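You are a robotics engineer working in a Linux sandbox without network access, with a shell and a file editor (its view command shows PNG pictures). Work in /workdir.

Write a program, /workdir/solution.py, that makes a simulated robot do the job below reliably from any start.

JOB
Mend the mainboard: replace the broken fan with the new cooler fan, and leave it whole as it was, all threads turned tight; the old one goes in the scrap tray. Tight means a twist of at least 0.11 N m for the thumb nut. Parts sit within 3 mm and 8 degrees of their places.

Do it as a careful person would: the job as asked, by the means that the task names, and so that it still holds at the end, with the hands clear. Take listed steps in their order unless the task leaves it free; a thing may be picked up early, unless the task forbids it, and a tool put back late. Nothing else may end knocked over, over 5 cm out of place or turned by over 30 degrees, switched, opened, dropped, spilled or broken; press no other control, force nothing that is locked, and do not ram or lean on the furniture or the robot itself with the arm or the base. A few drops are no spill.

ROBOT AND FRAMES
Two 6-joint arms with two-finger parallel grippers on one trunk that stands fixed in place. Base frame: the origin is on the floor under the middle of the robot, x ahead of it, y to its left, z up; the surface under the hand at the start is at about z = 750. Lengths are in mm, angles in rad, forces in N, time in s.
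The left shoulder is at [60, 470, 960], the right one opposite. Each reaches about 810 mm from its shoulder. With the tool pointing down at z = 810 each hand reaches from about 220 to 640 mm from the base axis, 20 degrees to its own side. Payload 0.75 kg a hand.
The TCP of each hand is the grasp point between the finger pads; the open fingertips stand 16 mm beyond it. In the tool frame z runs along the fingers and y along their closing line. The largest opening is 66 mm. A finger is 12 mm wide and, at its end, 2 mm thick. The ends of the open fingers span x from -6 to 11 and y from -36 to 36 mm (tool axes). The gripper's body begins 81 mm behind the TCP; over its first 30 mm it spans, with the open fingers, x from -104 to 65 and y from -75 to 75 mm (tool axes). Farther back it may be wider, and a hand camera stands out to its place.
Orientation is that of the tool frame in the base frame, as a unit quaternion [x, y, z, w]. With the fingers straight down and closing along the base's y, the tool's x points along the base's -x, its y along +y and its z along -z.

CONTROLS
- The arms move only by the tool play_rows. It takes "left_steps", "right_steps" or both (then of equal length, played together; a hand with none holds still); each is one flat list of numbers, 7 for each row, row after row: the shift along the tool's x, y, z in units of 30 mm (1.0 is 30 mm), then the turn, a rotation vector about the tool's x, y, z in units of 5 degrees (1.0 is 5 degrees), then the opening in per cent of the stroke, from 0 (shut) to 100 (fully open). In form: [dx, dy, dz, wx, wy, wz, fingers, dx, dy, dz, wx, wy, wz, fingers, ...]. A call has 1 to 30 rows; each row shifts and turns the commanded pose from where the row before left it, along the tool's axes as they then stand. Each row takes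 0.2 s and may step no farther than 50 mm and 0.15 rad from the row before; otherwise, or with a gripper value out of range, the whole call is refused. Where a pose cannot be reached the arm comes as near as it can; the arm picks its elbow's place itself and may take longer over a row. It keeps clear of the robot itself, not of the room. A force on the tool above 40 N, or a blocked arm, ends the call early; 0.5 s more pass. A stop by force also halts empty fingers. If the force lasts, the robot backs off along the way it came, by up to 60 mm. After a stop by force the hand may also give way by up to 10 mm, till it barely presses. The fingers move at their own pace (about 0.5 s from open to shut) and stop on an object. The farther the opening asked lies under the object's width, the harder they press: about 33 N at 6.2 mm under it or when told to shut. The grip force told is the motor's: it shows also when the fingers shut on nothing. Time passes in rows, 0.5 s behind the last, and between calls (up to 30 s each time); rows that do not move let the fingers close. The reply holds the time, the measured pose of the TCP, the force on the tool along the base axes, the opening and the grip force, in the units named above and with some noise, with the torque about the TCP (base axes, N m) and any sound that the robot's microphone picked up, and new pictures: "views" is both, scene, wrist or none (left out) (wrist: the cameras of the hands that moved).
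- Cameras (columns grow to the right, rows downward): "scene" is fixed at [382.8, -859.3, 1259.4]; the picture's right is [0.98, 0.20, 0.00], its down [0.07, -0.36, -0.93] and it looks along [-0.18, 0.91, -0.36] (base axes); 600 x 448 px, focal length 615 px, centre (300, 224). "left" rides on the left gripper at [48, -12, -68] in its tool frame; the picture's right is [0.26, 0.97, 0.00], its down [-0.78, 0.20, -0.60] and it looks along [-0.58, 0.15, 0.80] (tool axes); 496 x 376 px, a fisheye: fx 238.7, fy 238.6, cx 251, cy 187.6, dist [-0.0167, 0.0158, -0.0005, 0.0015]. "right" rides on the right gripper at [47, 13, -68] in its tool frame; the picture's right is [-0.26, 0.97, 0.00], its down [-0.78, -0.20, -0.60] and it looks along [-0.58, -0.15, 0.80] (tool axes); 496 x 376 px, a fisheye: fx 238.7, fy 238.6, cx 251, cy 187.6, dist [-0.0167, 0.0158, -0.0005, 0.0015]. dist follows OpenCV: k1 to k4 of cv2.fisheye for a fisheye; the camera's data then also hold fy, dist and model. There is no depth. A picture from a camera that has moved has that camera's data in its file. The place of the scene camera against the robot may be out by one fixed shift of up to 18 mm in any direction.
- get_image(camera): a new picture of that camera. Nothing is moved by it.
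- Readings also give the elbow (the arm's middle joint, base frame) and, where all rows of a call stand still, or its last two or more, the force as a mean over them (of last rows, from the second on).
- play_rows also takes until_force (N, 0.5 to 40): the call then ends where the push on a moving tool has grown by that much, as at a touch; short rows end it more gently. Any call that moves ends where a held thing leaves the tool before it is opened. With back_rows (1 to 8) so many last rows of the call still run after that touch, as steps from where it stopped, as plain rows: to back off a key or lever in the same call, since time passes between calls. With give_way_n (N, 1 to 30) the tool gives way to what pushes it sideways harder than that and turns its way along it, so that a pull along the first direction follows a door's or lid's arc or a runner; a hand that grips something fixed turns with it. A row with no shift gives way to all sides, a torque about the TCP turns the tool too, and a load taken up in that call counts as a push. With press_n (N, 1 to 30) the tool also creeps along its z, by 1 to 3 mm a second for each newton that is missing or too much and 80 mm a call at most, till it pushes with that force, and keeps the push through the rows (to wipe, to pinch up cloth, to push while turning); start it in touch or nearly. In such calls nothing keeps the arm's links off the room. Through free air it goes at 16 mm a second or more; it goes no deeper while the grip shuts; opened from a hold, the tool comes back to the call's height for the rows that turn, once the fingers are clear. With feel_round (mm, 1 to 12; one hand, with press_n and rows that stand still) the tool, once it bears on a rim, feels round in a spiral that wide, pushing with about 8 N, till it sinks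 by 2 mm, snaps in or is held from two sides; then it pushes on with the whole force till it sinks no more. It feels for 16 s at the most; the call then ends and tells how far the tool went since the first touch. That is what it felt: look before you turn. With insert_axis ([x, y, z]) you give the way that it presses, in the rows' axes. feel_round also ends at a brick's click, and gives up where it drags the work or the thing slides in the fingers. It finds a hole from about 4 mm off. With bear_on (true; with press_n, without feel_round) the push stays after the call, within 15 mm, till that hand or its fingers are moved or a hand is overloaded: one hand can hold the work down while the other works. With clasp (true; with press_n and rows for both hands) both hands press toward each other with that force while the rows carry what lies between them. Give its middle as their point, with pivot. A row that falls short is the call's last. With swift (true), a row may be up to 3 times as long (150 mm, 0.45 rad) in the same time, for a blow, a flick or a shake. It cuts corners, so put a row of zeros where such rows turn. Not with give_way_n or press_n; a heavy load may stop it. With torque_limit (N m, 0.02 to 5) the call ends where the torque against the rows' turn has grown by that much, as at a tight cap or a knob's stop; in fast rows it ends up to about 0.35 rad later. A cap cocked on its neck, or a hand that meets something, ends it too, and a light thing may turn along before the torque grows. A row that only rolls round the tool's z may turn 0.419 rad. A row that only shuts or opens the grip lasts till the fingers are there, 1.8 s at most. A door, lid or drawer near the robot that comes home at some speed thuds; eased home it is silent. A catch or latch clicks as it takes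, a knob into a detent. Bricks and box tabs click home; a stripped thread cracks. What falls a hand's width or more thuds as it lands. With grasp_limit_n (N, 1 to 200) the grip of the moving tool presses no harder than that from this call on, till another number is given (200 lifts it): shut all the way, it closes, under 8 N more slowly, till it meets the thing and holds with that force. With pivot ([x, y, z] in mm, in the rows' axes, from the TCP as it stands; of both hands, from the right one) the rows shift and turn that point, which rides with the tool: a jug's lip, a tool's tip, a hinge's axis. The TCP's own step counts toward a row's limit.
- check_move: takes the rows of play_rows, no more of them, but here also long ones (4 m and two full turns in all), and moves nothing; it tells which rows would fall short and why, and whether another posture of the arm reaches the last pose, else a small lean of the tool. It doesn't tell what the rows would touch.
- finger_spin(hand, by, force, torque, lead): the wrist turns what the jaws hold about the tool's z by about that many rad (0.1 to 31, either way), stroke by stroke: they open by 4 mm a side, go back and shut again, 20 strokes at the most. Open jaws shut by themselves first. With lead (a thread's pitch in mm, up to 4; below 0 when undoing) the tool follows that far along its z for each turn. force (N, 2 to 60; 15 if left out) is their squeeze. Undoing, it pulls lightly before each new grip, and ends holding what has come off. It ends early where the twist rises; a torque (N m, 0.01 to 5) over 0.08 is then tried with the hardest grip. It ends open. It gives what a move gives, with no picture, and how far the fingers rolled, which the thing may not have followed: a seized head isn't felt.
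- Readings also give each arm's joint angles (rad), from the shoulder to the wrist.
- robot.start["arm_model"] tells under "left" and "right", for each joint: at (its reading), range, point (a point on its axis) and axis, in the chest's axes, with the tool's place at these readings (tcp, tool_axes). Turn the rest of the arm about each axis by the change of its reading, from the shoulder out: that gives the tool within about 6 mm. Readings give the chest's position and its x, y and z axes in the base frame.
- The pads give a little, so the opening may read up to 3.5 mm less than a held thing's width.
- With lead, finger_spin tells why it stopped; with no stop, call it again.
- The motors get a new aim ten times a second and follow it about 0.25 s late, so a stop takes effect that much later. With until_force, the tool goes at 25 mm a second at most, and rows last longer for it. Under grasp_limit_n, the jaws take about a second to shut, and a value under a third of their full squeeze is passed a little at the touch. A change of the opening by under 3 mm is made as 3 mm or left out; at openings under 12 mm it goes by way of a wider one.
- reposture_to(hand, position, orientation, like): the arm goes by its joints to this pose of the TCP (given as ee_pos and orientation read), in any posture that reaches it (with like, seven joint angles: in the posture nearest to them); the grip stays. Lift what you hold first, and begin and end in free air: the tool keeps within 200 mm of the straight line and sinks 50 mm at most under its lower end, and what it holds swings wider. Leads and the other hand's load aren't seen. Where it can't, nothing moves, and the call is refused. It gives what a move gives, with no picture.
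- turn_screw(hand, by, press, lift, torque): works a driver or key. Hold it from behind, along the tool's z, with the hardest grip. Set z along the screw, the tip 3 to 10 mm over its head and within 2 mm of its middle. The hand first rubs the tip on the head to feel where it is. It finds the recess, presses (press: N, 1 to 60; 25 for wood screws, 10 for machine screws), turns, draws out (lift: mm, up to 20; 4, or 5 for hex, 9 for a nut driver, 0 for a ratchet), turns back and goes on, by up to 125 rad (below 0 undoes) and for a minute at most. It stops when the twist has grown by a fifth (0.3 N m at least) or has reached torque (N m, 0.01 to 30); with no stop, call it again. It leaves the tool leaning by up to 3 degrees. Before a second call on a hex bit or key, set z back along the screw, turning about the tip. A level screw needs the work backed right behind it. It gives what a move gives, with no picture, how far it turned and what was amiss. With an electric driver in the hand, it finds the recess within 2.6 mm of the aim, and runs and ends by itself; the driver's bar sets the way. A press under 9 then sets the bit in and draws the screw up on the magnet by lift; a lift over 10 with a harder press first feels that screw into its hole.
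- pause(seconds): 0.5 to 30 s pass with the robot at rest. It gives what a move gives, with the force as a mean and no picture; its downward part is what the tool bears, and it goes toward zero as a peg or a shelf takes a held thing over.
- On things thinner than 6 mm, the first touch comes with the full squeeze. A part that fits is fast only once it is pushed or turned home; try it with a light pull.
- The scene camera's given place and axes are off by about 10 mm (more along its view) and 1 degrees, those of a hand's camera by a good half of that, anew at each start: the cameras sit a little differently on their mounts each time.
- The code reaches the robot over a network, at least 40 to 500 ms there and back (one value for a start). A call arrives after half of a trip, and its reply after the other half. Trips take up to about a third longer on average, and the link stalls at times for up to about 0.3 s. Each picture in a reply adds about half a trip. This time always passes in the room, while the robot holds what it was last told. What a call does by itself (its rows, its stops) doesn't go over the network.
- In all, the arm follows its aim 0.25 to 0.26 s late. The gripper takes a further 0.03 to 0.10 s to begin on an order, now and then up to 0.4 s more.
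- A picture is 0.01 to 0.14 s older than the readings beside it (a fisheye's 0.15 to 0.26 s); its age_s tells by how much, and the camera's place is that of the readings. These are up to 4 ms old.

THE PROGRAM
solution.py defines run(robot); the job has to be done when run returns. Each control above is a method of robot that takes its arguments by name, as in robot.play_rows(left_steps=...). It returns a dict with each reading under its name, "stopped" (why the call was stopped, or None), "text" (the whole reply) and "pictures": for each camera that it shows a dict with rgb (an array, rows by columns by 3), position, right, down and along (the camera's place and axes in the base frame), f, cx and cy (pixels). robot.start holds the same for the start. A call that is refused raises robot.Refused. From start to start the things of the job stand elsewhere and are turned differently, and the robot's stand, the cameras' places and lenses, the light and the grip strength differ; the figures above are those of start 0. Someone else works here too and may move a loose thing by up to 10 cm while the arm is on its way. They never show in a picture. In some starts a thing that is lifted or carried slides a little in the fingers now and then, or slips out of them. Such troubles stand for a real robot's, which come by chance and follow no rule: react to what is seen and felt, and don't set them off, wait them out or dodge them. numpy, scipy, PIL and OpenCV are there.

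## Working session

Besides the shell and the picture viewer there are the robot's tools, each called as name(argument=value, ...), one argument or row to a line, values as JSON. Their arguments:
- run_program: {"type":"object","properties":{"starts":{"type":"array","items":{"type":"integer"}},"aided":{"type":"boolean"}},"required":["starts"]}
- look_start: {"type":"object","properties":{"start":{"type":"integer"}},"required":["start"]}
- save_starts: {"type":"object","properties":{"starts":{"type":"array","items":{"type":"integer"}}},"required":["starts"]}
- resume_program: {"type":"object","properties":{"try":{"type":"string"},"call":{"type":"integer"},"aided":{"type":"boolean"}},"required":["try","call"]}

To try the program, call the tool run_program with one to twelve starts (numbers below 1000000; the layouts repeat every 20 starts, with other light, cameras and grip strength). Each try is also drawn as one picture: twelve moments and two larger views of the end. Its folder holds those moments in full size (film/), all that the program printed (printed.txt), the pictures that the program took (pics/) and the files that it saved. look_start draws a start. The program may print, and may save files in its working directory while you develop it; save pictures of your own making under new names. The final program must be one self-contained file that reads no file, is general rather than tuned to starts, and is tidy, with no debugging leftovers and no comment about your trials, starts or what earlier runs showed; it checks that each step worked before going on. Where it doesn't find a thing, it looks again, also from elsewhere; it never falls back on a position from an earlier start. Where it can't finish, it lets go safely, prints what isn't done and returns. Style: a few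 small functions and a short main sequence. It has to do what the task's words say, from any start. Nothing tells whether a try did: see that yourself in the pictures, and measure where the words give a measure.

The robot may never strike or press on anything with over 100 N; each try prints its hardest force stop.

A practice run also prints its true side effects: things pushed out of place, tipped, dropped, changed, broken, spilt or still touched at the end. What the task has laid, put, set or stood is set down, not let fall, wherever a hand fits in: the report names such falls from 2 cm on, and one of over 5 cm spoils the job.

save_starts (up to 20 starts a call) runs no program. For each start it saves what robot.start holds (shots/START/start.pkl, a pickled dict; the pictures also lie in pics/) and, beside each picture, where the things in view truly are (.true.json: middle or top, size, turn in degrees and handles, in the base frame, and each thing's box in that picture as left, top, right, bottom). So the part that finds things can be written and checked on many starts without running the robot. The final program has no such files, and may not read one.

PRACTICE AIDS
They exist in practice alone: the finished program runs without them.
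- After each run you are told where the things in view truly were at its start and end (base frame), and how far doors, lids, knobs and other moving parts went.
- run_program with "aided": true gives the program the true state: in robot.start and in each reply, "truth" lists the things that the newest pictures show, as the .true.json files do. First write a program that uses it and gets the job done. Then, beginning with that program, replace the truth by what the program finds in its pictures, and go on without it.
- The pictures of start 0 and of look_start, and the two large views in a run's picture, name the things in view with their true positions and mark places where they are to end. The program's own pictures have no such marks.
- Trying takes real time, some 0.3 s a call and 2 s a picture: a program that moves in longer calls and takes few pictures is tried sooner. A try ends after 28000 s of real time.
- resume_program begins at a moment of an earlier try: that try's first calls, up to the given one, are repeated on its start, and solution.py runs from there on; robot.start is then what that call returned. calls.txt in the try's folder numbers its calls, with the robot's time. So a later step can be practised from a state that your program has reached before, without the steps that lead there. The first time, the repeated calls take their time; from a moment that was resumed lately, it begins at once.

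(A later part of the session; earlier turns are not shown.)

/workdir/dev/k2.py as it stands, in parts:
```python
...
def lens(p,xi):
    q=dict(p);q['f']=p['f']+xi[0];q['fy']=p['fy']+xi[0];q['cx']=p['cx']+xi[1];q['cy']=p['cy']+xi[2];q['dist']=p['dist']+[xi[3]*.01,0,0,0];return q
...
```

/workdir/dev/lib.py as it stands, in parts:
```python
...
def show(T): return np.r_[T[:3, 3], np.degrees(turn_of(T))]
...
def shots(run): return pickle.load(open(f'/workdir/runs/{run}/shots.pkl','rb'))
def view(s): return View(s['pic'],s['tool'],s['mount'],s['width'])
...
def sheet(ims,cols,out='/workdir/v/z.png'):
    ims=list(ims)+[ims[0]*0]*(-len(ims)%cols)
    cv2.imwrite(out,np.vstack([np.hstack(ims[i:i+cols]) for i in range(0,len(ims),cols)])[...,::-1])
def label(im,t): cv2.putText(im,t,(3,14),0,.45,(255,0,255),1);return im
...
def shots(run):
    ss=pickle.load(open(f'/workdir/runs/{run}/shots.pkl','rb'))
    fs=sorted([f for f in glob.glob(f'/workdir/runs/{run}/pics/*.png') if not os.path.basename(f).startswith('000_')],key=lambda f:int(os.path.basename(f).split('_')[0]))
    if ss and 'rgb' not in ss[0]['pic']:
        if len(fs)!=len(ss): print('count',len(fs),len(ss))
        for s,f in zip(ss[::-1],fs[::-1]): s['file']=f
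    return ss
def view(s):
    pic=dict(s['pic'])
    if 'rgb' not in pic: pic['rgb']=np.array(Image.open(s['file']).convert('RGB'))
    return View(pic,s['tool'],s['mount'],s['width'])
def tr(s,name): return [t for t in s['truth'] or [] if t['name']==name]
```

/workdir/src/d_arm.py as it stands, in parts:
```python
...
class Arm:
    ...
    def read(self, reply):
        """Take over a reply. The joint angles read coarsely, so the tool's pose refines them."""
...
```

run_program(
  starts=[18,19,20,22,23,24,26,27,28,29,30,31],
  aided=true,
)

```text
start 18: the program ran to its end; ended at 1699 s after 1082 calls; force stops 0; side effects: none; picture: runs/023_start18/film.png
truly, at the start (base frame, mm): mainboard middle [338.0, -153.0, 805.0], turned -79.0 degrees; cooler fan middle [370.0, 55.0, 757.0], turned -82.0 degrees; air duct middle [338.0, -153.0, 820.0], turned -79.0 degrees; dust filter middle [338.0, -153.0, 831.0], turned -79.0 degrees; fan grille middle [338.0, -153.0, 840.0], turned -79.0 degrees; brass spacer middle [315.0, -137.0, 849.0], turned -79.0 degrees; brass spacer middle [361.0, -169.0, 849.0], turned -79.0 degrees; thumb nut middle [315.0, -137.0, 860.0], turned -79.0 degrees; thumb nut middle [361.0, -169.0, 860.0], turned -79.0 degrees; broken fan middle [338.0, -153.0, 805.0], turned -79.0 degrees; scrap top [340.0, 185.0, 754.0], turned -92.0 degrees; hard drive middle [542.0, -395.0, 760.0], turned -89.0 degrees; scrap tray middle [340.0, 185.0, 765.0], turned -92.0 degrees; cross screwdriver middle [485.0, -555.0, 765.0], turned -86.0 degrees; hard drive middle [543.0, -266.0, 760.0], turned -91.0 degrees; dock clone button middle [609.0, -485.0, 777.0], slid to -0.0 (shut 0.0, open 2.0)
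truly, at the end (base frame, mm): mainboard middle [334.0, -159.0, 805.0], turned -82.0 degrees; cooler fan middle [334.0, -159.0, 805.0], turned -82.0 degrees; air duct middle [335.0, -159.0, 820.0], turned -82.0 degrees; dust filter middle [334.0, -159.0, 831.0], turned -82.0 degrees; fan grille middle [334.0, -159.0, 840.0], turned -82.0 degrees; brass spacer middle [312.0, -142.0, 849.0], turned -82.0 degrees; brass spacer middle [357.0, -176.0, 849.0], turned -92.0 degrees; thumb nut middle [312.0, -142.0, 860.0], turned 129.0 degrees; thumb nut middle [357.0, -176.0, 860.0], turned 145.0 degrees; broken fan middle [345.0, 180.0, 761.0], turned -79.0 degrees; scrap top [340.0, 185.0, 754.0], turned -92.0 degrees; cross screwdriver middle [485.0, -555.0, 765.0], turned -86.0 degrees; scrap tray middle [340.0, 185.0, 765.0], turned -92.0 degrees; usb stick middle [550.0, -570.0, 754.0], turned -80.0 degrees; hard drive middle [542.0, -395.0, 760.0], turned -89.0 degrees; dock clone button middle [609.0, -485.0, 777.0], slid to -0.0 (shut 0.0, open 2.0)
truly, parts that move: dock clone button slides from 0 (shut) to 2 (open) mm: -0 at the start, -0 to -0 on the way, -0 at the end; dock test button slides from 0 (shut) to 2 (open) mm: -0 at the start, -0 to -0 on the way, -0 at the end; dock erase button slides from 0 (shut) to 2 (open) mm: -0 at the start, -0 to -0 on the way, -0 at the end
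The fan is replaced and both thumb nuts are tight.

start 19: the program ran to its end; ended at 950 s after 515 calls; force stops 12, the hardest at 55 N; side effects: mb fan is still touched; picture: runs/023_start19/film.png
truly, at the start (base frame, mm): mainboard middle [388.0, -135.0, 805.0], turned -86.0 degrees; cooler fan middle [432.0, 14.0, 757.0], turned -85.0 degrees; air duct middle [388.0, -135.0, 820.0], turned -86.0 degrees; dust filter middle [388.0, -135.0, 831.0], turned -86.0 degrees; fan grille middle [388.0, -135.0, 840.0], turned -86.0 degrees; brass spacer middle [366.0, -117.0, 849.0], turned -86.0 degrees; brass spacer middle [409.0, -153.0, 849.0], turned -86.0 degrees; thumb nut middle [366.0, -117.0, 860.0], turned -86.0 degrees; thumb nut middle [409.0, -153.0, 860.0], turned -86.0 degrees; broken fan middle [388.0, -135.0, 805.0], turned -86.0 degrees; scrap top [390.0, 135.0, 754.0], turned -92.0 degrees; scrap tray middle [390.0, 135.0, 765.0], turned -92.0 degrees; patch lead middle [602.0, 9.0, 753.0]
truly, at the end (base frame, mm): mainboard middle [388.0, -136.0, 805.0], turned -85.0 degrees; cooler fan middle [419.0, 3.0, 758.0], turned -76.0 degrees; broken fan middle [396.0, 132.0, 761.0], turned -86.0 degrees; scrap top [390.0, 137.0, 754.0], turned -92.0 degrees; scrap tray middle [390.0, 137.0, 765.0], turned -92.0 degrees; patch lead middle [602.0, 9.0, 753.0]; steel parts dish middle [590.0, 185.0, 771.0], turned -90.0 degrees; left patch plug middle [668.0, 10.0, 757.0], turned -90.0 degrees; case screw middle [610.0, 167.0, 768.0], turned 125.0 degrees; hard drive middle [592.0, -185.0, 760.0], turned -89.0 degrees; right patch plug middle [668.0, -90.0, 757.0], turned -90.0 degrees; case screw middle [600.0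, 205.0, 768.0], turned -70.0 degrees; hard drive middle [593.0, -316.0, 760.0], turned -91.0 degrees; microfibre cloth middle [778.0, 42.0, 751.0], its own corners [[700.0, 116.0, 751.0], [706.0, -31.0, 751.0], [853.0, -29.0, 751.0], [847.0, 118.0, 751.0]], 100% lying open; paper ball middle [688.0, 262.0, 768.0]
truly, parts that move: label print button slides from 0 (shut) to 2 (open) mm: -0 at the start, -0 to -0 on the way, -0 at the end; cable test button slides from 0 (shut) to 2 (open) mm: -0 at the start, -0 to -0 on the way, -0 at the end; dock clone button slides from 0 (shut) to 2 (open) mm: -0 at the start, -0 to -0 on the way, -0 at the end
Trying again: something lies under the cooler fan.
Trying again: stopped in row 2 (right hand): the force on the tool passed its limit at 40 N (the readings are from after the stop); the commanded pose is now the measured one.
Trying again: stopped in row 3 (right hand): the force on the tool passed its limit at 46 N (the readings are from after the stop); the commanded pose is now the measured one.
Trying again: stopped in row 3 (right hand): the force on the tool passed its limit at 53 N (the readings are from after the stop); the commanded pose is now the measured one.
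Trying again: stopped in row 4 (right hand): the force on the tool passed its limit at 44 N (the readings are from after the stop); the commanded pose is now the measured one.
Trying again: stopped in row 3 (right hand): the force on the tool passed its limit at 46 N (the readings are from after the stop); the commanded pose is now the measured one.
Trying again: stopped in row 3 (right hand): the force on the tool passed its limit at 52 N (the readings are from after the stop); the commanded pose is now the measured one.
Trying again: stopped in row 3 (right hand): the force on the tool passed its limit at 50 N (the readings are from after the stop); the commanded pose is now the measured one.
Trying again: stopped in row 3 (right hand): the force on the tool passed its limit at 52 N (the readings are from after the stop); the commanded pose is now the measured one.
Trying again: stopped in row 3 (right hand): the force on the tool passed its limit at 54 N (the readings are from after the stop); the commanded pose is now the measured one.
Stopped: too many mishaps with the cooler fan. Not done: put_on cooler fan, put_on air duct, put_on dust filter, put_on grille, put_on spacer, put_on spacer, put_on thumb nut, put_on thumb nut
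While clearing the hands: stopped in row 4 (right hand): the force on the tool passed its limit at 55 N (the readings are from after the stop); the commanded pose is now the measured one.
While clearing the hands: stopped in row 3 (right hand): the force on the tool passed its limit at 52 N (the readings are from after the stop); the commanded pose is now the measured one.
While clearing the hands: stopped in row 3 (right hand): the force on the tool passed its limit at 47 N (the readings are from after the stop); the commanded pose is now the measured one.

start 20: the program ran to its end; ended at 1792 s after 1075 calls; force stops 1, the hardest at 40 N; side effects: none; picture: runs/023_start20/film.png
truly, at the start (base frame, mm): mainboard middle [288.0, -144.0, 805.0], turned -90.0 degrees; cooler fan middle [345.0, 142.0, 757.0], turned -86.0 degrees; air duct middle [288.0, -144.0, 820.0], turned -90.0 degrees; dust filter middle [288.0, -144.0, 831.0], turned -90.0 degrees; fan grille middle [288.0, -144.0, 840.0], turned -90.0 degrees; brass spacer middle [268.0, -124.0, 849.0], turned -90.0 degrees; brass spacer middle [308.0, -164.0, 849.0], turned -90.0 degrees; thumb nut middle [268.0, -124.0, 860.0], turned -90.0 degrees; thumb nut middle [308.0, -164.0, 860.0], turned -90.0 degrees; broken fan middle [288.0, -144.0, 805.0], turned -90.0 degrees; scrap top [265.0, 242.0, 754.0], turned 133.0 degrees; hard drive middle [492.0, -35.0, 760.0], turned -88.0 degrees; cross screwdriver middle [435.0, -455.0, 765.0], turned -86.0 degrees; usb stick middle [500.0, -470.0, 754.0], turned -80.0 degrees; dock erase button middle [559.0, -475.0, 777.0], slid to -0.0 (shut 0.0, open 2.0); dock test button middle [559.0, -430.0, 777.0], slid to -0.0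 (shut 0.0, open 2.0)
truly, at the end (base frame, mm): mainboard middle [282.0, -154.0, 805.0], turned -93.0 degrees; cooler fan middle [282.0, -155.0, 805.0], turned -93.0 degrees; air duct middle [283.0, -154.0, 820.0], turned -93.0 degrees; dust filter middle [283.0, -154.0, 831.0], turned -93.0 degrees; fan grille middle [283.0, -154.0, 840.0], turned -93.0 degrees; brass spacer middle [263.0, -133.0, 849.0], turned -84.0 degrees; brass spacer middle [301.0, -176.0, 849.0], turned -92.0 degrees; thumb nut middle [263.0, -133.0, 860.0], turned 160.0 degrees; thumb nut middle [301.0, -175.0, 864.0], turned -124.0 degrees; broken fan middle [266.0, 245.0, 761.0], turned -90.0 degrees; scrap top [265.0, 242.0, 754.0], turned 133.0 degrees; scrap tray middle [265.0, 242.0, 765.0], turned 133.0 degrees; cross screwdriver middle [435.0, -455.0, 765.0], turned -86.0 degrees; usb stick middle [500.0, -470.0, 754.0], turned -80.0 degrees; memory module middle [440.0, -669.0, 752.0], turned 2.0 degrees; dock erase button middle [559.0, -475.0, 777.0], slid to -0.0 (shut 0.0, open 2.0)
truly, parts that move: dock erase button slides from 0 (shut) to 2 (open) mm: -0 at the start, -0 to -0 on the way, -0 at the end; dock test button slides from 0 (shut) to 2 (open) mm: -0 at the start, -0 to -0 on the way, -0 at the end; dock clone button slides from 0 (shut) to 2 (open) mm: -0 at the start, -0 to -0 on the way, -0 at the end; label print button slides from 0 (shut) to 2 (open) mm: -0 at the start, -0 to -0 on the way, -0 at the end
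Trying again: the air duct is not where it was.
Trying again: stopped in row 2 (right hand): the force on the tool passed its limit at 40 N (the readings are from after the stop); the commanded pose is now the measured one.
Trying again: the thumb nut has slipped.
Trying again: the thumb nut is not where it was.
Stopped: the thumb nut is not to be seen. Not done: put_on thumb nut

start 22: the program ran to its end; ended at 1779 s after 1127 calls; force stops 0; side effects: none; picture: runs/023_start22/film.png
truly, at the start (base frame, mm): mainboard middle [394.0, -153.0, 805.0], turned -89.0 degrees; cooler fan middle [399.0, 84.0, 757.0], turned -80.0 degrees; air duct middle [394.0, -153.0, 820.0], turned -89.0 degrees; dust filter middle [394.0, -153.0, 831.0], turned -89.0 degrees; fan grille middle [394.0, -153.0, 840.0], turned -89.0 degrees; brass spacer middle [373.0, -134.0, 849.0], turned -89.0 degrees; brass spacer middle [414.0, -173.0, 849.0], turned -89.0 degrees; thumb nut middle [373.0, -134.0, 860.0], turned -89.0 degrees; thumb nut middle [414.0, -173.0, 860.0], turned -89.0 degrees; broken fan middle [394.0, -153.0, 805.0], turned -89.0 degrees; scrap top [403.0, 200.0, 754.0], turned -158.0 degrees; scrap tray middle [403.0, 200.0, 765.0], turned -158.0 degrees; hard drive middle [592.0, -85.0, 760.0], turned -89.0 degrees; patch lead middle [603.0, 109.0, 753.0]; right patch plug middle [668.0, 10.0, 757.0], turned -90.0 degrees; left patch plug middle [668.0, 110.0, 757.0], turned -90.0 degrees
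truly, at the end (base frame, mm): mainboard middle [389.0, -158.0, 805.0], turned -90.0 degrees; cooler fan middle [389.0, -157.0, 805.0], turned -90.0 degrees; air duct middle [389.0, -158.0, 820.0], turned -90.0 degrees; dust filter middle [390.0, -157.0, 831.0], turned -90.0 degrees; fan grille middle [389.0, -158.0, 840.0], turned -90.0 degrees; brass spacer middle [369.0, -138.0, 849.0], turned -90.0 degrees; brass spacer middle [409.0, -178.0, 849.0], turned -90.0 degrees; thumb nut middle [369.0, -138.0, 860.0], turned 131.0 degrees; thumb nut middle [409.0, -178.0, 860.0], turned 89.0 degrees; broken fan middle [402.0, 199.0, 761.0], turned -90.0 degrees; cross screwdriver middle [535.0, -505.0, 765.0], turned -86.0 degrees; scrap tray middle [403.0, 200.0, 765.0], turned -158.0 degrees; usb stick middle [600.0, -520.0, 754.0], turned -80.0 degrees; dock test button middle [659.0, -480.0, 777.0], slid to -0.0 (shut 0.0, open 2.0); dock erase button middle [659.0, -525.0, 777.0], slid to -0.0 (shut 0.0, open 2.0); dock clone button middle [659.0, -435.0, 777.0], slid to -0.0 (shut 0.0, open 2.0)
truly, parts that move: dock test button slides from 0 (shut) to 2 (open) mm: -0 at the start, -0 to -0 on the way, -0 at the end; dock clone button slides from 0 (shut) to 2 (open) mm: -0 at the start, -0 to -0 on the way, -0 at the end; label print button slides from 0 (shut) to 2 (open) mm: -0 at the start, -0 to -0 on the way, -0 at the end; dock erase button slides from 0 (shut) to 2 (open) mm: -0 at the start, -0 to -0 on the way, -0 at the end
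Trying again: the dust filter is not where it was.
The fan is replaced and both thumb nuts are tight.

start 23: the program ran to its end; ended at 1819 s after 1066 calls; force stops 0; side effects: none; picture: runs/023_start23/film.png
truly, at the start (base frame, mm): mainboard middle [293.0, -142.0, 805.0], turned -86.0 degrees; cooler fan middle [351.0, 83.0, 757.0], turned -87.0 degrees; air duct middle [293.0, -142.0, 820.0], turned -86.0 degrees; dust filter middle [293.0, -142.0, 831.0], turned -86.0 degrees; fan grille middle [293.0, -142.0, 840.0], turned -86.0 degrees; brass spacer middle [272.0, -123.0, 849.0], turned -86.0 degrees; brass spacer middle [315.0, -161.0, 849.0], turned -86.0 degrees; thumb nut middle [272.0, -123.0, 860.0], turned -86.0 degrees; thumb nut middle [315.0, -161.0, 860.0], turned -86.0 degrees; broken fan middle [293.0, -142.0, 805.0], turned -86.0 degrees; scrap top [290.0, 235.0, 754.0], turned -92.0 degrees; hard drive middle [492.0, -345.0, 760.0], turned -89.0 degrees; cross screwdriver middle [435.0, -505.0, 765.0], turned -86.0 degrees; hard drive middle [493.0, -216.0, 760.0], turned -91.0 degrees; scrap tray middle [290.0, 235.0, 765.0], turned -92.0 degrees; dock clone button middle [559.0, -435.0, 777.0], slid to -0.0 (shut 0.0, open 2.0)
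truly, at the end (base frame, mm): mainboard middle [292.0, -143.0, 805.0], turned -86.0 degrees; cooler fan middle [292.0, -143.0, 805.0], turned -86.0 degrees; air duct middle [292.0, -143.0, 820.0], turned -86.0 degrees; dust filter middle [292.0, -143.0, 831.0], turned -86.0 degrees; fan grille middle [292.0, -143.0, 840.0], turned -86.0 degrees; brass spacer middle [270.0, -124.0, 849.0], turned -87.0 degrees; brass spacer middle [313.0, -161.0, 849.0], turned -87.0 degrees; thumb nut middle [271.0, -124.0, 860.0], turned 171.0 degrees; thumb nut middle [313.0, -161.0, 860.0], turned -178.0 degrees; broken fan middle [294.0, 234.0, 761.0], turned -86.0 degrees; scrap top [290.0, 235.0, 754.0], turned -92.0 degrees; cross screwdriver middle [435.0, -505.0, 765.0], turned -86.0 degrees; scrap tray middle [290.0, 235.0, 765.0], turned -92.0 degrees; usb stick middle [500.0, -520.0, 754.0], turned -80.0 degrees; dock test button middle [559.0, -480.0, 777.0], slid to -0.0 (shut 0.0, open 2.0); dock erase button middle [559.0, -525.0, 777.0], slid to -0.0 (shut 0.0, open 2.0)
truly, parts that move: dock clone button slides from 0 (shut) to 2 (open) mm: -0 at the start, -0 to -0 on the way, -0 at the end; label print button slides from 0 (shut) to 2 (open) mm: -0 at the start, -0 to -0 on the way, -0 at the end; dock test button slides from 0 (shut) to 2 (open) mm: -0 at the start, -0 to -0 on the way, -0 at the end; dock erase button slides from 0 (shut) to 2 (open) mm: -0 at the start, -0 to -0 on the way, -0 at the end
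The fan is replaced and both thumb nuts are tight.

start 24: the program ran to its end; ended at 1681 s after 965 calls; force stops 0; side effects: none; picture: runs/023_start24/film.png
truly, at the start (base frame, mm): mainboard middle [326.0, -158.0, 805.0], turned -108.0 degrees; cooler fan middle [397.0, 113.0, 757.0], turned -87.0 degrees; air duct middle [326.0, -158.0, 820.0], turned -108.0 degrees; dust filter middle [326.0, -158.0, 831.0], turned -108.0 degrees; fan grille middle [326.0, -158.0, 840.0], turned -108.0 degrees; brass spacer middle [313.0, -133.0, 849.0], turned -108.0 degrees; brass spacer middle [339.0, -183.0, 849.0], turned -108.0 degrees; thumb nut middle [313.0, -133.0, 860.0], turned -108.0 degrees; thumb nut middle [339.0, -183.0, 860.0], turned -108.0 degrees; broken fan middle [326.0, -158.0, 805.0], turned -108.0 degrees; scrap top [316.0, 245.0, 754.0], turned 124.0 degrees; scrap tray middle [316.0, 245.0, 765.0], turned 124.0 degrees; hard drive middle [542.0, -35.0, 760.0], turned -88.0 degrees; cross screwdriver middle [485.0, -455.0, 765.0], turned -86.0 degrees; hard drive middle [542.0, -295.0, 760.0], turned -89.0 degrees; patch lead middle [552.0, 159.0, 753.0]
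truly, at the end (base frame, mm): mainboard middle [325.0, -160.0, 805.0], turned -108.0 degrees; cooler fan middle [324.0, -160.0, 805.0], turned -108.0 degrees; air duct middle [324.0, -160.0, 820.0], turned -108.0 degrees; dust filter middle [325.0, -160.0, 831.0], turned -108.0 degrees; fan grille middle [325.0, -160.0, 840.0], turned -107.0 degrees; brass spacer middle [312.0, -134.0, 849.0], turned -108.0 degrees; brass spacer middle [337.0, -185.0, 849.0], turned -107.0 degrees; thumb nut middle [312.0, -135.0, 860.0], turned 140.0 degrees; thumb nut middle [338.0, -185.0, 860.0], turned 134.0 degrees; broken fan middle [319.0, 252.0, 761.0], turned -107.0 degrees; scrap tray middle [318.0, 251.0, 765.0], turned 124.0 degrees; cross screwdriver middle [485.0, -455.0, 765.0], turned -86.0 degrees; usb stick middle [550.0, -470.0, 754.0], turned -80.0 degrees; dock erase button middle [609.0, -475.0, 777.0], slid to -0.0 (shut 0.0, open 2.0); hard drive middle [542.0, -295.0, 760.0], turned -89.0 degrees; hard drive middle [620.0, -610.0, 760.0], turned -90.0 degrees
truly, parts that move: dock erase button slides from 0 (shut) to 2 (open) mm: -0 at the start, -0 to -0 on the way, -0 at the end; dock test button slides from 0 (shut) to 2 (open) mm: -0 at the start, -0 to -0 on the way, -0 at the end; dock clone button slides from 0 (shut) to 2 (open) mm: -0 at the start, -0 to -0 on the way, -0 at the end; label print button slides from 0 (shut) to 2 (open) mm: -0 at the start, -0 to -0 on the way, -0 at the end
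The fan is replaced and both thumb nuts are tight.

start 26: the program ran to its end; ended at 1760 s after 1216 calls; force stops 0; side effects: none; picture: runs/023_start26/film.png
truly, at the start (base frame, mm): mainboard middle [381.0, -109.0, 805.0], turned -76.0 degrees; cooler fan middle [427.0, 89.0, 757.0], turned -80.0 degrees; air duct middle [381.0, -109.0, 820.0], turned -76.0 degrees; dust filter middle [381.0, -109.0, 831.0], turned -76.0 degrees; fan grille middle [381.0, -109.0, 840.0], turned -76.0 degrees; brass spacer middle [357.0, -94.0, 849.0], turned -76.0 degrees; brass spacer middle [405.0, -124.0, 849.0], turned -76.0 degrees; thumb nut middle [357.0, -94.0, 860.0], turned -76.0 degrees; thumb nut middle [405.0, -124.0, 860.0], turned -76.0 degrees; broken fan middle [381.0, -109.0, 805.0], turned -76.0 degrees; scrap top [432.0, 186.0, 754.0], turned 82.0 degrees; scrap tray middle [432.0, 186.0, 765.0], turned 82.0 degrees; patch lead middle [603.0, 109.0, 753.0]; hard drive middle [592.0, -85.0, 760.0], turned -89.0 degrees; right patch plug middle [668.0, 10.0, 757.0], turned -90.0 degrees; left patch plug middle [668.0, 110.0, 757.0], turned -90.0 degrees
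truly, at the end (base frame, mm): mainboard middle [380.0, -109.0, 805.0], turned -76.0 degrees; cooler fan middle [380.0, -109.0, 805.0], turned -76.0 degrees; air duct middle [380.0, -109.0, 820.0], turned -76.0 degrees; dust filter middle [380.0, -109.0, 831.0], turned -76.0 degrees; fan grille middle [380.0, -109.0, 840.0], turned -76.0 degrees; brass spacer middle [356.0, -95.0, 849.0], turned -77.0 degrees; brass spacer middle [404.0, -124.0, 849.0], turned -76.0 degrees; thumb nut middle [356.0, -94.0, 860.0], turned 147.0 degrees; thumb nut middle [404.0, -124.0, 860.0], turned -153.0 degrees; broken fan middle [434.0, 187.0, 761.0], turned -82.0 degrees; scrap top [431.0, 193.0, 754.0], turned 82.0 degrees; cross screwdriver middle [535.0, -505.0, 765.0], turned -86.0 degrees; scrap tray middle [431.0, 193.0, 765.0], turned 82.0 degrees; usb stick middle [600.0, -520.0, 754.0], turned -80.0 degrees; hard drive middle [592.0, -345.0, 760.0], turned -89.0 degrees; memory module middle [540.0, -720.0, 752.0], turned 2.0 degrees
truly, parts that move: dock erase button slides from 0 (shut) to 2 (open) mm: -0 at the start, -0 to -0 on the way, -0 at the end; dock clone button slides from 0 (shut) to 2 (open) mm: -0 at the start, -0 to -0 on the way, -0 at the end; dock test button slides from 0 (shut) to 2 (open) mm: -0 at the start, -0 to -0 on the way, -0 at the end
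Trying again: the broken fan is not where it was.
Trying again: the left hand cannot reach [308.  24. 778.].
The fan is replaced and both thumb nuts are tight.

start 27: the program ran to its end; ended at 1791 s after 1031 calls; force stops 0; side effects: none; picture: runs/023_start27/film.png
truly, at the start (base frame, mm): mainboard middle [325.0, -176.0, 805.0], turned -83.0 degrees; cooler fan middle [367.0, 8.0, 757.0], turned -79.0 degrees; air duct middle [325.0, -176.0, 820.0], turned -83.0 degrees; dust filter middle [325.0, -176.0, 831.0], turned -83.0 degrees; fan grille middle [325.0, -176.0, 840.0], turned -83.0 degrees; brass spacer middle [303.0, -158.0, 849.0], turned -83.0 degrees; brass spacer middle [348.0, -193.0, 849.0], turned -83.0 degrees; thumb nut middle [303.0, -158.0, 860.0], turned -83.0 degrees; thumb nut middle [348.0, -193.0, 860.0], turned -83.0 degrees; broken fan middle [325.0, -176.0, 805.0], turned -83.0 degrees; scrap top [340.0, 135.0, 754.0], turned -92.0 degrees; scrap tray middle [340.0, 135.0, 765.0], turned -92.0 degrees; hard drive middle [542.0, -445.0, 760.0], turned -89.0 degrees; hard drive middle [543.0, -316.0, 760.0], turned -91.0 degrees; cross screwdriver middle [485.0, -605.0, 765.0], turned -86.0 degrees; dock clone button middle [609.0, -535.0, 777.0], slid to -0.0 (shut 0.0, open 2.0)
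truly, at the end (base frame, mm): mainboard middle [325.0, -176.0, 805.0], turned -83.0 degrees; cooler fan middle [325.0, -177.0, 805.0], turned -83.0 degrees; air duct middle [325.0, -177.0, 820.0], turned -83.0 degrees; dust filter middle [325.0, -177.0, 831.0], turned -83.0 degrees; fan grille middle [325.0, -177.0, 840.0], turned -83.0 degrees; brass spacer middle [303.0, -159.0, 849.0], turned -83.0 degrees; brass spacer middle [347.0, -194.0, 849.0], turned -83.0 degrees; thumb nut middle [302.0, -159.0, 860.0], turned 159.0 degrees; thumb nut middle [347.0, -194.0, 860.0], turned -178.0 degrees; broken fan middle [342.0, 135.0, 761.0], turned -82.0 degrees; scrap top [340.0, 140.0, 754.0], turned -92.0 degrees; cross screwdriver middle [485.0, -605.0, 765.0], turned -86.0 degrees; scrap tray middle [340.0, 140.0, 765.0], turned -92.0 degrees; hard drive middle [542.0, -445.0, 760.0], turned -89.0 degrees; dock clone button middle [609.0, -535.0, 777.0], slid to -0.0 (shut 0.0, open 2.0); hard drive middle [543.0, -316.0, 760.0], turned -91.0 degrees
truly, parts that move: dock clone button slides from 0 (shut) to 2 (open) mm: -0 at the start, -0 to -0 on the way, -0 at the end; dock test button slides from 0 (shut) to 2 (open) mm: -0 at the start, -0 to -0 on the way, -0 at the end; label print button slides from 0 (shut) to 2 (open) mm: -0 at the start, -0 to -0 on the way, -0 at the end
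Trying again: the cooler fan is not where it was.
The fan is replaced and both thumb nuts are tight.

start 28: the program ran to its end; ended at 1329 s after 818 calls; force stops 0; side effects: none; picture: runs/023_start28/film.png
truly, at the start (base frame, mm): mainboard middle [322.0, -256.0, 805.0], turned -107.0 degrees; cooler fan middle [370.0, 5.0, 757.0], turned -82.0 degrees; air duct middle [322.0, -256.0, 820.0], turned -107.0 degrees; dust filter middle [322.0, -256.0, 831.0], turned -107.0 degrees; fan grille middle [322.0, -256.0, 840.0], turned -107.0 degrees; brass spacer middle [308.0, -231.0, 849.0], turned -107.0 degrees; brass spacer middle [335.0, -281.0, 849.0], turned -107.0 degrees; thumb nut middle [308.0, -231.0, 860.0], turned -107.0 degrees; thumb nut middle [335.0, -281.0, 860.0], turned -107.0 degrees; broken fan middle [322.0, -256.0, 805.0], turned -107.0 degrees; scrap top [352.0, 93.0, 754.0], turned -167.0 degrees; scrap tray middle [352.0, 93.0, 765.0], turned -167.0 degrees; hard drive middle [542.0, -445.0, 760.0], turned -89.0 degrees; hard drive middle [543.0, -316.0, 760.0], turned -91.0 degrees; patch lead middle [552.0, 9.0, 753.0]; cross screwdriver middle [485.0, -605.0, 765.0], turned -86.0 degrees
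truly, at the end (base frame, mm): mainboard middle [320.0, -256.0, 805.0], turned -107.0 degrees; cooler fan middle [320.0, -256.0, 805.0], turned -107.0 degrees; air duct middle [321.0, -256.0, 820.0], turned -107.0 degrees; dust filter middle [321.0, -256.0, 831.0], turned -107.0 degrees; fan grille middle [321.0, -256.0, 840.0], turned -107.0 degrees; brass spacer middle [306.0, -231.0, 849.0], turned -109.0 degrees; brass spacer middle [333.0, -280.0, 849.0], turned -106.0 degrees; thumb nut middle [2.0, -211.0, 55.0], turned -37.0 degrees; thumb nut middle [296.0, -479.0, 756.0], turned 163.0 degrees; broken fan middle [351.0, 94.0, 761.0], turned -107.0 degrees; scrap top [353.0, 95.0, 754.0], turned -168.0 degrees; cross screwdriver middle [485.0, -605.0, 765.0], turned -86.0 degrees; hard drive middle [542.0, -445.0, 760.0], turned -89.0 degrees; scrap tray middle [353.0, 95.0, 765.0], turned -168.0 degrees; usb stick middle [550.0, -620.0, 754.0], turned -80.0 degrees; dock clone button middle [609.0, -535.0, 777.0], slid to -0.0 (shut 0.0, open 2.0)
truly, parts that move: dock clone button slides from 0 (shut) to 2 (open) mm: -0 at the start, -0 to -0 on the way, -0 at the end; dock test button slides from 0 (shut) to 2 (open) mm: -0 at the start, -0 to -0 on the way, -0 at the end; dock erase button slides from 0 (shut) to 2 (open) mm: -0 at the start, -0 to -0 on the way, -0 at the end
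Trying again: the thumb nut is not on its stud.
Trying again: the thumb nut is not on its stud.
Trying again: the thumb nut is not on its stud.
Trying again: the thumb nut is not on its stud.
Trying again: the thumb nut is not on its stud.
Trying again: the thumb nut is not on its stud.
Trying again: the thumb nut is not on its stud.
Trying again: the thumb nut is not on its stud.
Trying again: the thumb nut is not on its stud.
Trying again: the thumb nut is not on its stud.
Stopped: too many mishaps with the thumb nut. Not done: put_on thumb nut, put_on thumb nut

start 29: the program ran to its end; ended at 1630 s after 1048 calls; force stops 0; side effects: none; picture: runs/023_start29/film.png
truly, at the start (base frame, mm): mainboard middle [385.0, -126.0, 805.0], turned -96.0 degrees; cooler fan middle [420.0, 58.0, 757.0], turned -85.0 degrees; air duct middle [385.0, -126.0, 820.0], turned -96.0 degrees; dust filter middle [385.0, -126.0, 831.0], turned -96.0 degrees; fan grille middle [385.0, -126.0, 840.0], turned -96.0 degrees; brass spacer middle [367.0, -104.0, 849.0], turned -96.0 degrees; brass spacer middle [403.0, -147.0, 849.0], turned -96.0 degrees; thumb nut middle [367.0, -104.0, 860.0], turned -96.0 degrees; thumb nut middle [403.0, -147.0, 860.0], turned -96.0 degrees; broken fan middle [385.0, -126.0, 805.0], turned -96.0 degrees; scrap top [390.0, 235.0, 754.0], turned -92.0 degrees; scrap tray middle [390.0, 235.0, 765.0], turned -92.0 degrees; hard drive middle [593.0, -216.0, 760.0], turned -91.0 degrees; hard drive middle [592.0, -345.0, 760.0], turned -89.0 degrees; hard drive middle [592.0, -85.0, 760.0], turned -88.0 degrees; cross screwdriver middle [535.0, -505.0, 765.0], turned -86.0 degrees
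truly, at the end (base frame, mm): mainboard middle [384.0, -126.0, 805.0], turned -96.0 degrees; cooler fan middle [383.0, -127.0, 805.0], turned -96.0 degrees; air duct middle [384.0, -126.0, 820.0], turned -96.0 degrees; dust filter middle [384.0, -126.0, 831.0], turned -96.0 degrees; fan grille middle [384.0, -126.0, 840.0], turned -96.0 degrees; brass spacer middle [366.0, -105.0, 849.0], turned -96.0 degrees; brass spacer middle [401.0, -149.0, 849.0], turned -94.0 degrees; thumb nut middle [366.0, -104.0, 860.0], turned -179.0 degrees; thumb nut middle [401.0, -148.0, 860.0], turned 160.0 degrees; broken fan middle [393.0, 232.0, 761.0], turned -97.0 degrees; scrap top [390.0, 237.0, 754.0], turned -92.0 degrees; scrap tray middle [390.0, 237.0, 765.0], turned -92.0 degrees; cross screwdriver middle [535.0, -505.0, 765.0], turned -86.0 degrees; usb stick middle [600.0, -520.0, 754.0], turned -80.0 degrees; dock test button middle [659.0, -480.0, 777.0], slid to -0.0 (shut 0.0, open 2.0); dock erase button middle [659.0, -525.0, 777.0], slid to -0.0 (shut 0.0, open 2.0)
truly, parts that move: dock test button slides from 0 (shut) to 2 (open) mm: -0 at the start, -0 to -0 on the way, -0 at the end; dock erase button slides from 0 (shut) to 2 (open) mm: -0 at the start, -0 to -0 on the way, -0 at the end; dock clone button slides from 0 (shut) to 2 (open) mm: -0 at the start, -0 to -0 on the way, -0 at the end
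The fan is replaced and both thumb nuts are tight.

start 30: the program ran to its end; ended at 1680 s after 1126 calls; force stops 0; side effects: none; picture: runs/023_start30/film.png
truly, at the start (base frame, mm): mainboard middle [450.0, -266.0, 805.0], turned -88.0 degrees; cooler fan middle [504.0, -41.0, 757.0], turned -83.0 degrees; air duct middle [450.0, -266.0, 820.0], turned -88.0 degrees; dust filter middle [450.0, -266.0, 831.0], turned -88.0 degrees; fan grille middle [450.0, -266.0, 840.0], turned -88.0 degrees; brass spacer middle [430.0, -247.0, 849.0], turned -88.0 degrees; brass spacer middle [471.0, -285.0, 849.0], turned -88.0 degrees; thumb nut middle [430.0, -247.0, 860.0], turned -88.0 degrees; thumb nut middle [471.0, -285.0, 860.0], turned -88.0 degrees; broken fan middle [450.0, -266.0, 805.0], turned -88.0 degrees; scrap top [440.0, 135.0, 754.0], turned -92.0 degrees; scrap tray middle [440.0, 135.0, 765.0], turned -92.0 degrees; patch lead middle [652.0, 9.0, 753.0]
truly, at the end (base frame, mm): mainboard middle [449.0, -266.0, 805.0], turned -88.0 degrees; cooler fan middle [449.0, -265.0, 805.0], turned -88.0 degrees; air duct middle [448.0, -266.0, 820.0], turned -88.0 degrees; dust filter middle [449.0, -266.0, 831.0], turned -88.0 degrees; fan grille middle [449.0, -266.0, 840.0], turned -88.0 degrees; brass spacer middle [428.0, -247.0, 849.0], turned -88.0 degrees; brass spacer middle [470.0, -285.0, 849.0], turned -88.0 degrees; thumb nut middle [428.0, -247.0, 860.0], turned 137.0 degrees; thumb nut middle [470.0, -285.0, 860.0], turned 152.0 degrees; broken fan middle [443.0, 129.0, 761.0], turned -88.0 degrees; scrap top [440.0, 135.0, 754.0], turned -92.0 degrees; scrap tray middle [440.0, 135.0, 765.0], turned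 -92.0 degrees; cross screwdriver middle [585.0, -605.0, 765.0], turned -86.0 degrees; hard drive middle [642.0, -445.0, 760.0], turned -89.0 degrees; usb stick middle [650.0, -620.0, 754.0], turned -80.0 degrees; hard drive middle [643.0, -316.0, 760.0], turned -91.0 degrees
truly, parts that move: dock clone button slides from 0 (shut) to 2 (open) mm: -0 at the start, -0 to -0 on the way, -0 at the end; label print button slides from 0 (shut) to 2 (open) mm: -0 at the start, -0 to -0 on the way, -0 at the end; dock test button slides from 0 (shut) to 2 (open) mm: -0 at the start, -0 to -0 on the way, -0 at the end
The fan is replaced and both thumb nuts are tight.

start 31: the program ran to its end; ended at 1599 s after 1040 calls; force stops 0; side effects: none; picture: runs/023_start31/film.png
truly, at the start (base frame, mm): mainboard middle [328.0, -119.0, 805.0], turned -81.0 degrees; cooler fan middle [363.0, 71.0, 757.0], turned -81.0 degrees; air duct middle [328.0, -119.0, 820.0], turned -81.0 degrees; dust filter middle [328.0, -119.0, 831.0], turned -81.0 degrees; fan grille middle [328.0, -119.0, 840.0], turned -81.0 degrees; brass spacer middle [305.0, -103.0, 849.0], turned -81.0 degrees; brass spacer middle [351.0, -136.0, 849.0], turned -81.0 degrees; thumb nut middle [305.0, -103.0, 860.0], turned -81.0 degrees; thumb nut middle [351.0, -136.0, 860.0], turned -81.0 degrees; broken fan middle [328.0, -119.0, 805.0], turned -81.0 degrees; scrap top [340.0, 185.0, 754.0], turned -92.0 degrees; scrap tray middle [340.0, 185.0, 765.0], turned -92.0 degrees; hard drive middle [543.0, -266.0, 760.0], turned -91.0 degrees; hard drive middle [542.0, -135.0, 760.0], turned -89.0 degrees; patch lead middle [553.0, 59.0, 753.0]; hard drive middle [542.0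, -395.0, 760.0], turned -89.0 degrees
truly, at the end (base frame, mm): mainboard middle [327.0, -121.0, 805.0], turned -81.0 degrees; cooler fan middle [327.0, -120.0, 805.0], turned -81.0 degrees; air duct middle [326.0, -120.0, 820.0], turned -81.0 degrees; dust filter middle [326.0, -121.0, 831.0], turned -81.0 degrees; fan grille middle [327.0, -121.0, 840.0], turned -81.0 degrees; brass spacer middle [304.0, -104.0, 849.0], turned -67.0 degrees; brass spacer middle [350.0, -138.0, 849.0], turned -67.0 degrees; thumb nut middle [304.0, -104.0, 860.0], turned -175.0 degrees; thumb nut middle [350.0, -137.0, 860.0], turned 173.0 degrees; broken fan middle [341.0, 178.0, 761.0], turned -82.0 degrees; scrap top [340.0, 187.0, 754.0], turned -92.0 degrees; cross screwdriver middle [485.0, -555.0, 765.0], turned -86.0 degrees; scrap tray middle [340.0, 187.0, 765.0], turned -92.0 degrees; hard drive middle [542.0, -395.0, 760.0], turned -89.0 degrees; usb stick middle [550.0, -570.0, 754.0], turned -80.0 degrees; dock clone button middle [609.0, -485.0, 777.0], slid to -0.0 (shut 0.0, open 2.0)
truly, parts that move: dock clone button slides from 0 (shut) to 2 (open) mm: -0 at the start, -0 to -0 on the way, -0 at the end; dock test button slides from 0 (shut) to 2 (open) mm: -0 at the start, -0 to -0 on the way, -0 at the end; label print button slides from 0 (shut) to 2 (open) mm: -0 at the start, -0 to -0 on the way, -0 at the end; dock erase button slides from 0 (shut) to 2 (open) mm: -0 at the start, -0 to -0 on the way, -0 at the end
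Trying again: the spacer does not sit well in the fingers.
The fan is replaced and both thumb nuts are tight.
```

```bash
cd /workdir && grep -n "===== put_on cooler" runs/023_start19/log.txt | head -2; awk '/===== put_on cooler/{f=1} f' runs/023_start19/log.txt | grep -v " hue" | head -48 | cut -c1-150;  python3 - <<'E'
exec(open('/workdir/dev/lib.py').read())
al=shots('023_start19')
k=[i for i,s in enumerate(al) if s['load']=='cooler fan'][0]
ims=[]
for s in al[k-2:k+2]:
    print(s['call'],s['tag'],show(s['tool']),[(t['centre'],t.get('tilt'),t.get('yaw')) for t in tr(s,'cooler fan')])
    ims.append(label(view(s).lens['rgb'].copy(),str(s['call'])))
sheet(ims[:4],2)
E
```

```text
455: 843 ===== put_on cooler fan call 450
 843 ===== put_on cooler fan call 450
 856 look look_at<free_places 454
 856 shift cooler fan right [308.     8.   749.53   0.     0.     4.56] [ -9.45   0.    17.52 176.41  -0.    35.76]
 864 look take_from_bench<shift 456
 864   peaks [0.64]
 864   fit cooler fan 0.7 0.7 0 [ 0.42 -0.73  0.76  0.    0.03 -0.12]
 864 seen cooler fan [437.68   8.8  746.3    0.     0.     4.27]
 867 look take_from_bench<shift 458
 867   peaks [0.72]
 867   fit cooler fan 0.76 0.76 0 [ 0.8  -0.63  4.02  0.17  0.01  0.19]
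 867 seen cooler fan [437.53  11.23 750.32   0.     0.     4.46]
 874   settled 4 [-0.03  0.27 -0.96]
 877 shut cooler fan 48.8 33.1 call 465
 880 look take_from_bench<shift 467
 880   fit cooler fan 0.81 0.81 0 [ 0.23  0.04 -0.79  0.38 -0.38 -0.05]
 888 look set_down<shift 471
 888   fit cooler fan 0.82 0.82 0 [-0.06  0.02 -0.07  0.02  0.33 -0.04]
 889 WORDS right hand out of reach, approached as far as the arm can: row 3 (row 3: the arm would meet the robot's body; short by 6.0 mm and 0.0 rad)
 890 WORDS right hand out of reach, approached as far as the arm can: row 1 (row 1: the arm would meet the robot's body; short by 8.0 mm and 0.0 rad)
 891 WORDS right hand out of reach, approached as far as the arm can: row 1 (row 1: the arm would meet the robot's body; short by 8.0 mm and 0.0 rad)
 892 WORDS right hand out of reach, approached as far as the arm can: row 1 (row 1: the arm would meet the robot's body; short by 8.0 mm and 0.0 rad)
 893 WORDS right hand out of reach, approached as far as the arm can: row 1 (row 1: the arm would meet the robot's body; short by 9.0 mm and 0.0 rad)
 894 WORDS right hand out of reach, approached as far as the arm can: row 1 (row 1: the arm would meet the robot's body; short by 8.0 mm and 0.0 rad)
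 895 WORDS right hand out of reach, approached as far as the arm can: row 1 (row 1: the arm would meet the robot's body; short by 8.0 mm and 0.0 rad)
 896 WORDS right hand out of reach, approached as far as the arm can: row 1 (row 1: the arm would meet the robot's body; short by 8.0 mm and 0.0 rad)
 897 WORDS right hand out of reach, approached as far as the arm can: row 1 (row 1: the arm would meet the robot's body; short by 8.0 mm and 0.0 rad)
 898 WORDS right hand out of reach, approached as far as the arm can: row 1 (row 1: the arm would meet the robot's body; short by 8.0 mm and 0.0 rad)
 899 WORDS right hand out of reach, approached as far as the arm can: row 1 (row 1: the arm would meet the robot's body; short by 8.0 mm and 0.0 rad)
 900 WORDS right hand out of reach, approached as far as the arm can: row 1 (row 1: the arm would meet the robot's body; short by 8.0 mm and 0.0 rad)
 901 WORDS right hand out of reach, approached as far as the arm can: row 1 (row 1: the arm would meet the robot's body; short by 8.0 mm and 0.0 rad)
 901   settled 11 [ 1.7   0.21 10.72]
 903   sink 1.5 75.66 -5.0
 904   sink 3.0 96.23 2.5
 904 down cooler fan [ 18.57   3.52 113.6    0.     0.    -3.53] [0.1, 1.2, 2.5]
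 904 MISHAP something lies under the cooler fan call 486
 915 look set_down<recover 491
 915   fit cooler fan 0.77 0.77 0 [-0.03  0.01 -0.05  0.01  0.23  0.02]
 918 WORDS stops so far: 1, the hardest at 40 N | stopped in row 2 (right hand): the force on the tool passed its limit at 40 N (the readings are from
 918 MISHAP stopped in row 2 (right hand): the force on the tool passed its limit at 40 N (the readings are from after the stop); the commanded pose i
 920 WORDS stops so far: 1, the hardest at 40 N
 921 WORDS stops so far: 2, the hardest at 46 N | stopped in row 3 (right hand): the force on the tool passed its limit at 46 N (the readings are from
 921 MISHAP stopped in row 3 (right hand): the force on the tool passed its limit at 46 N (the readings are from after the stop); the commanded pose i
 922 WORDS stops so far: 2, the hardest at 46 N
 924 WORDS stops so far: 3, the hardest at 53 N | stopped in row 3 (right hand): the force on the tool passed its limit at 53 N (the readings are from
 924 MISHAP stopped in row 3 (right hand): the force on the tool passed its limit at 53 N (the readings are from after the stop); the commanded pose i
 925 WORDS stops so far: 3, the hardest at 53 N
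 927 WORDS stops so far: 4, the hardest at 53 N | stopped in row 4 (right hand): the force on the tool passed its limit at 44 N (the readings are from
 927 MISHAP stopped in row 4 (right hand): the force on the tool passed its limit at 44 N (the readings are from after the stop); the commanded pose i
456 take_from_bench<shift [ 430.17    6.64  906.5  -175.01   -6.08  -36.12] [([432.0, 14.0, 757.0], 0, -85.0)]
458 take_from_bench<shift [ 429.28    7.05  801.33 -175.59   -5.91  -35.71] [([432.0, 14.0, 757.0], 0, -85.0)]
467 take_from_bench<shift [ 427.57   10.34  794.83 -175.58   -7.55  -34.74] [([431.0, 15.0, 785.0], 1, -85.0)]
471 set_down<shift [ 300.75    7.31  806.22 -174.73   -6.75  -35.77] [([304.0, 11.0, 796.0], 0, -86.0)]
```

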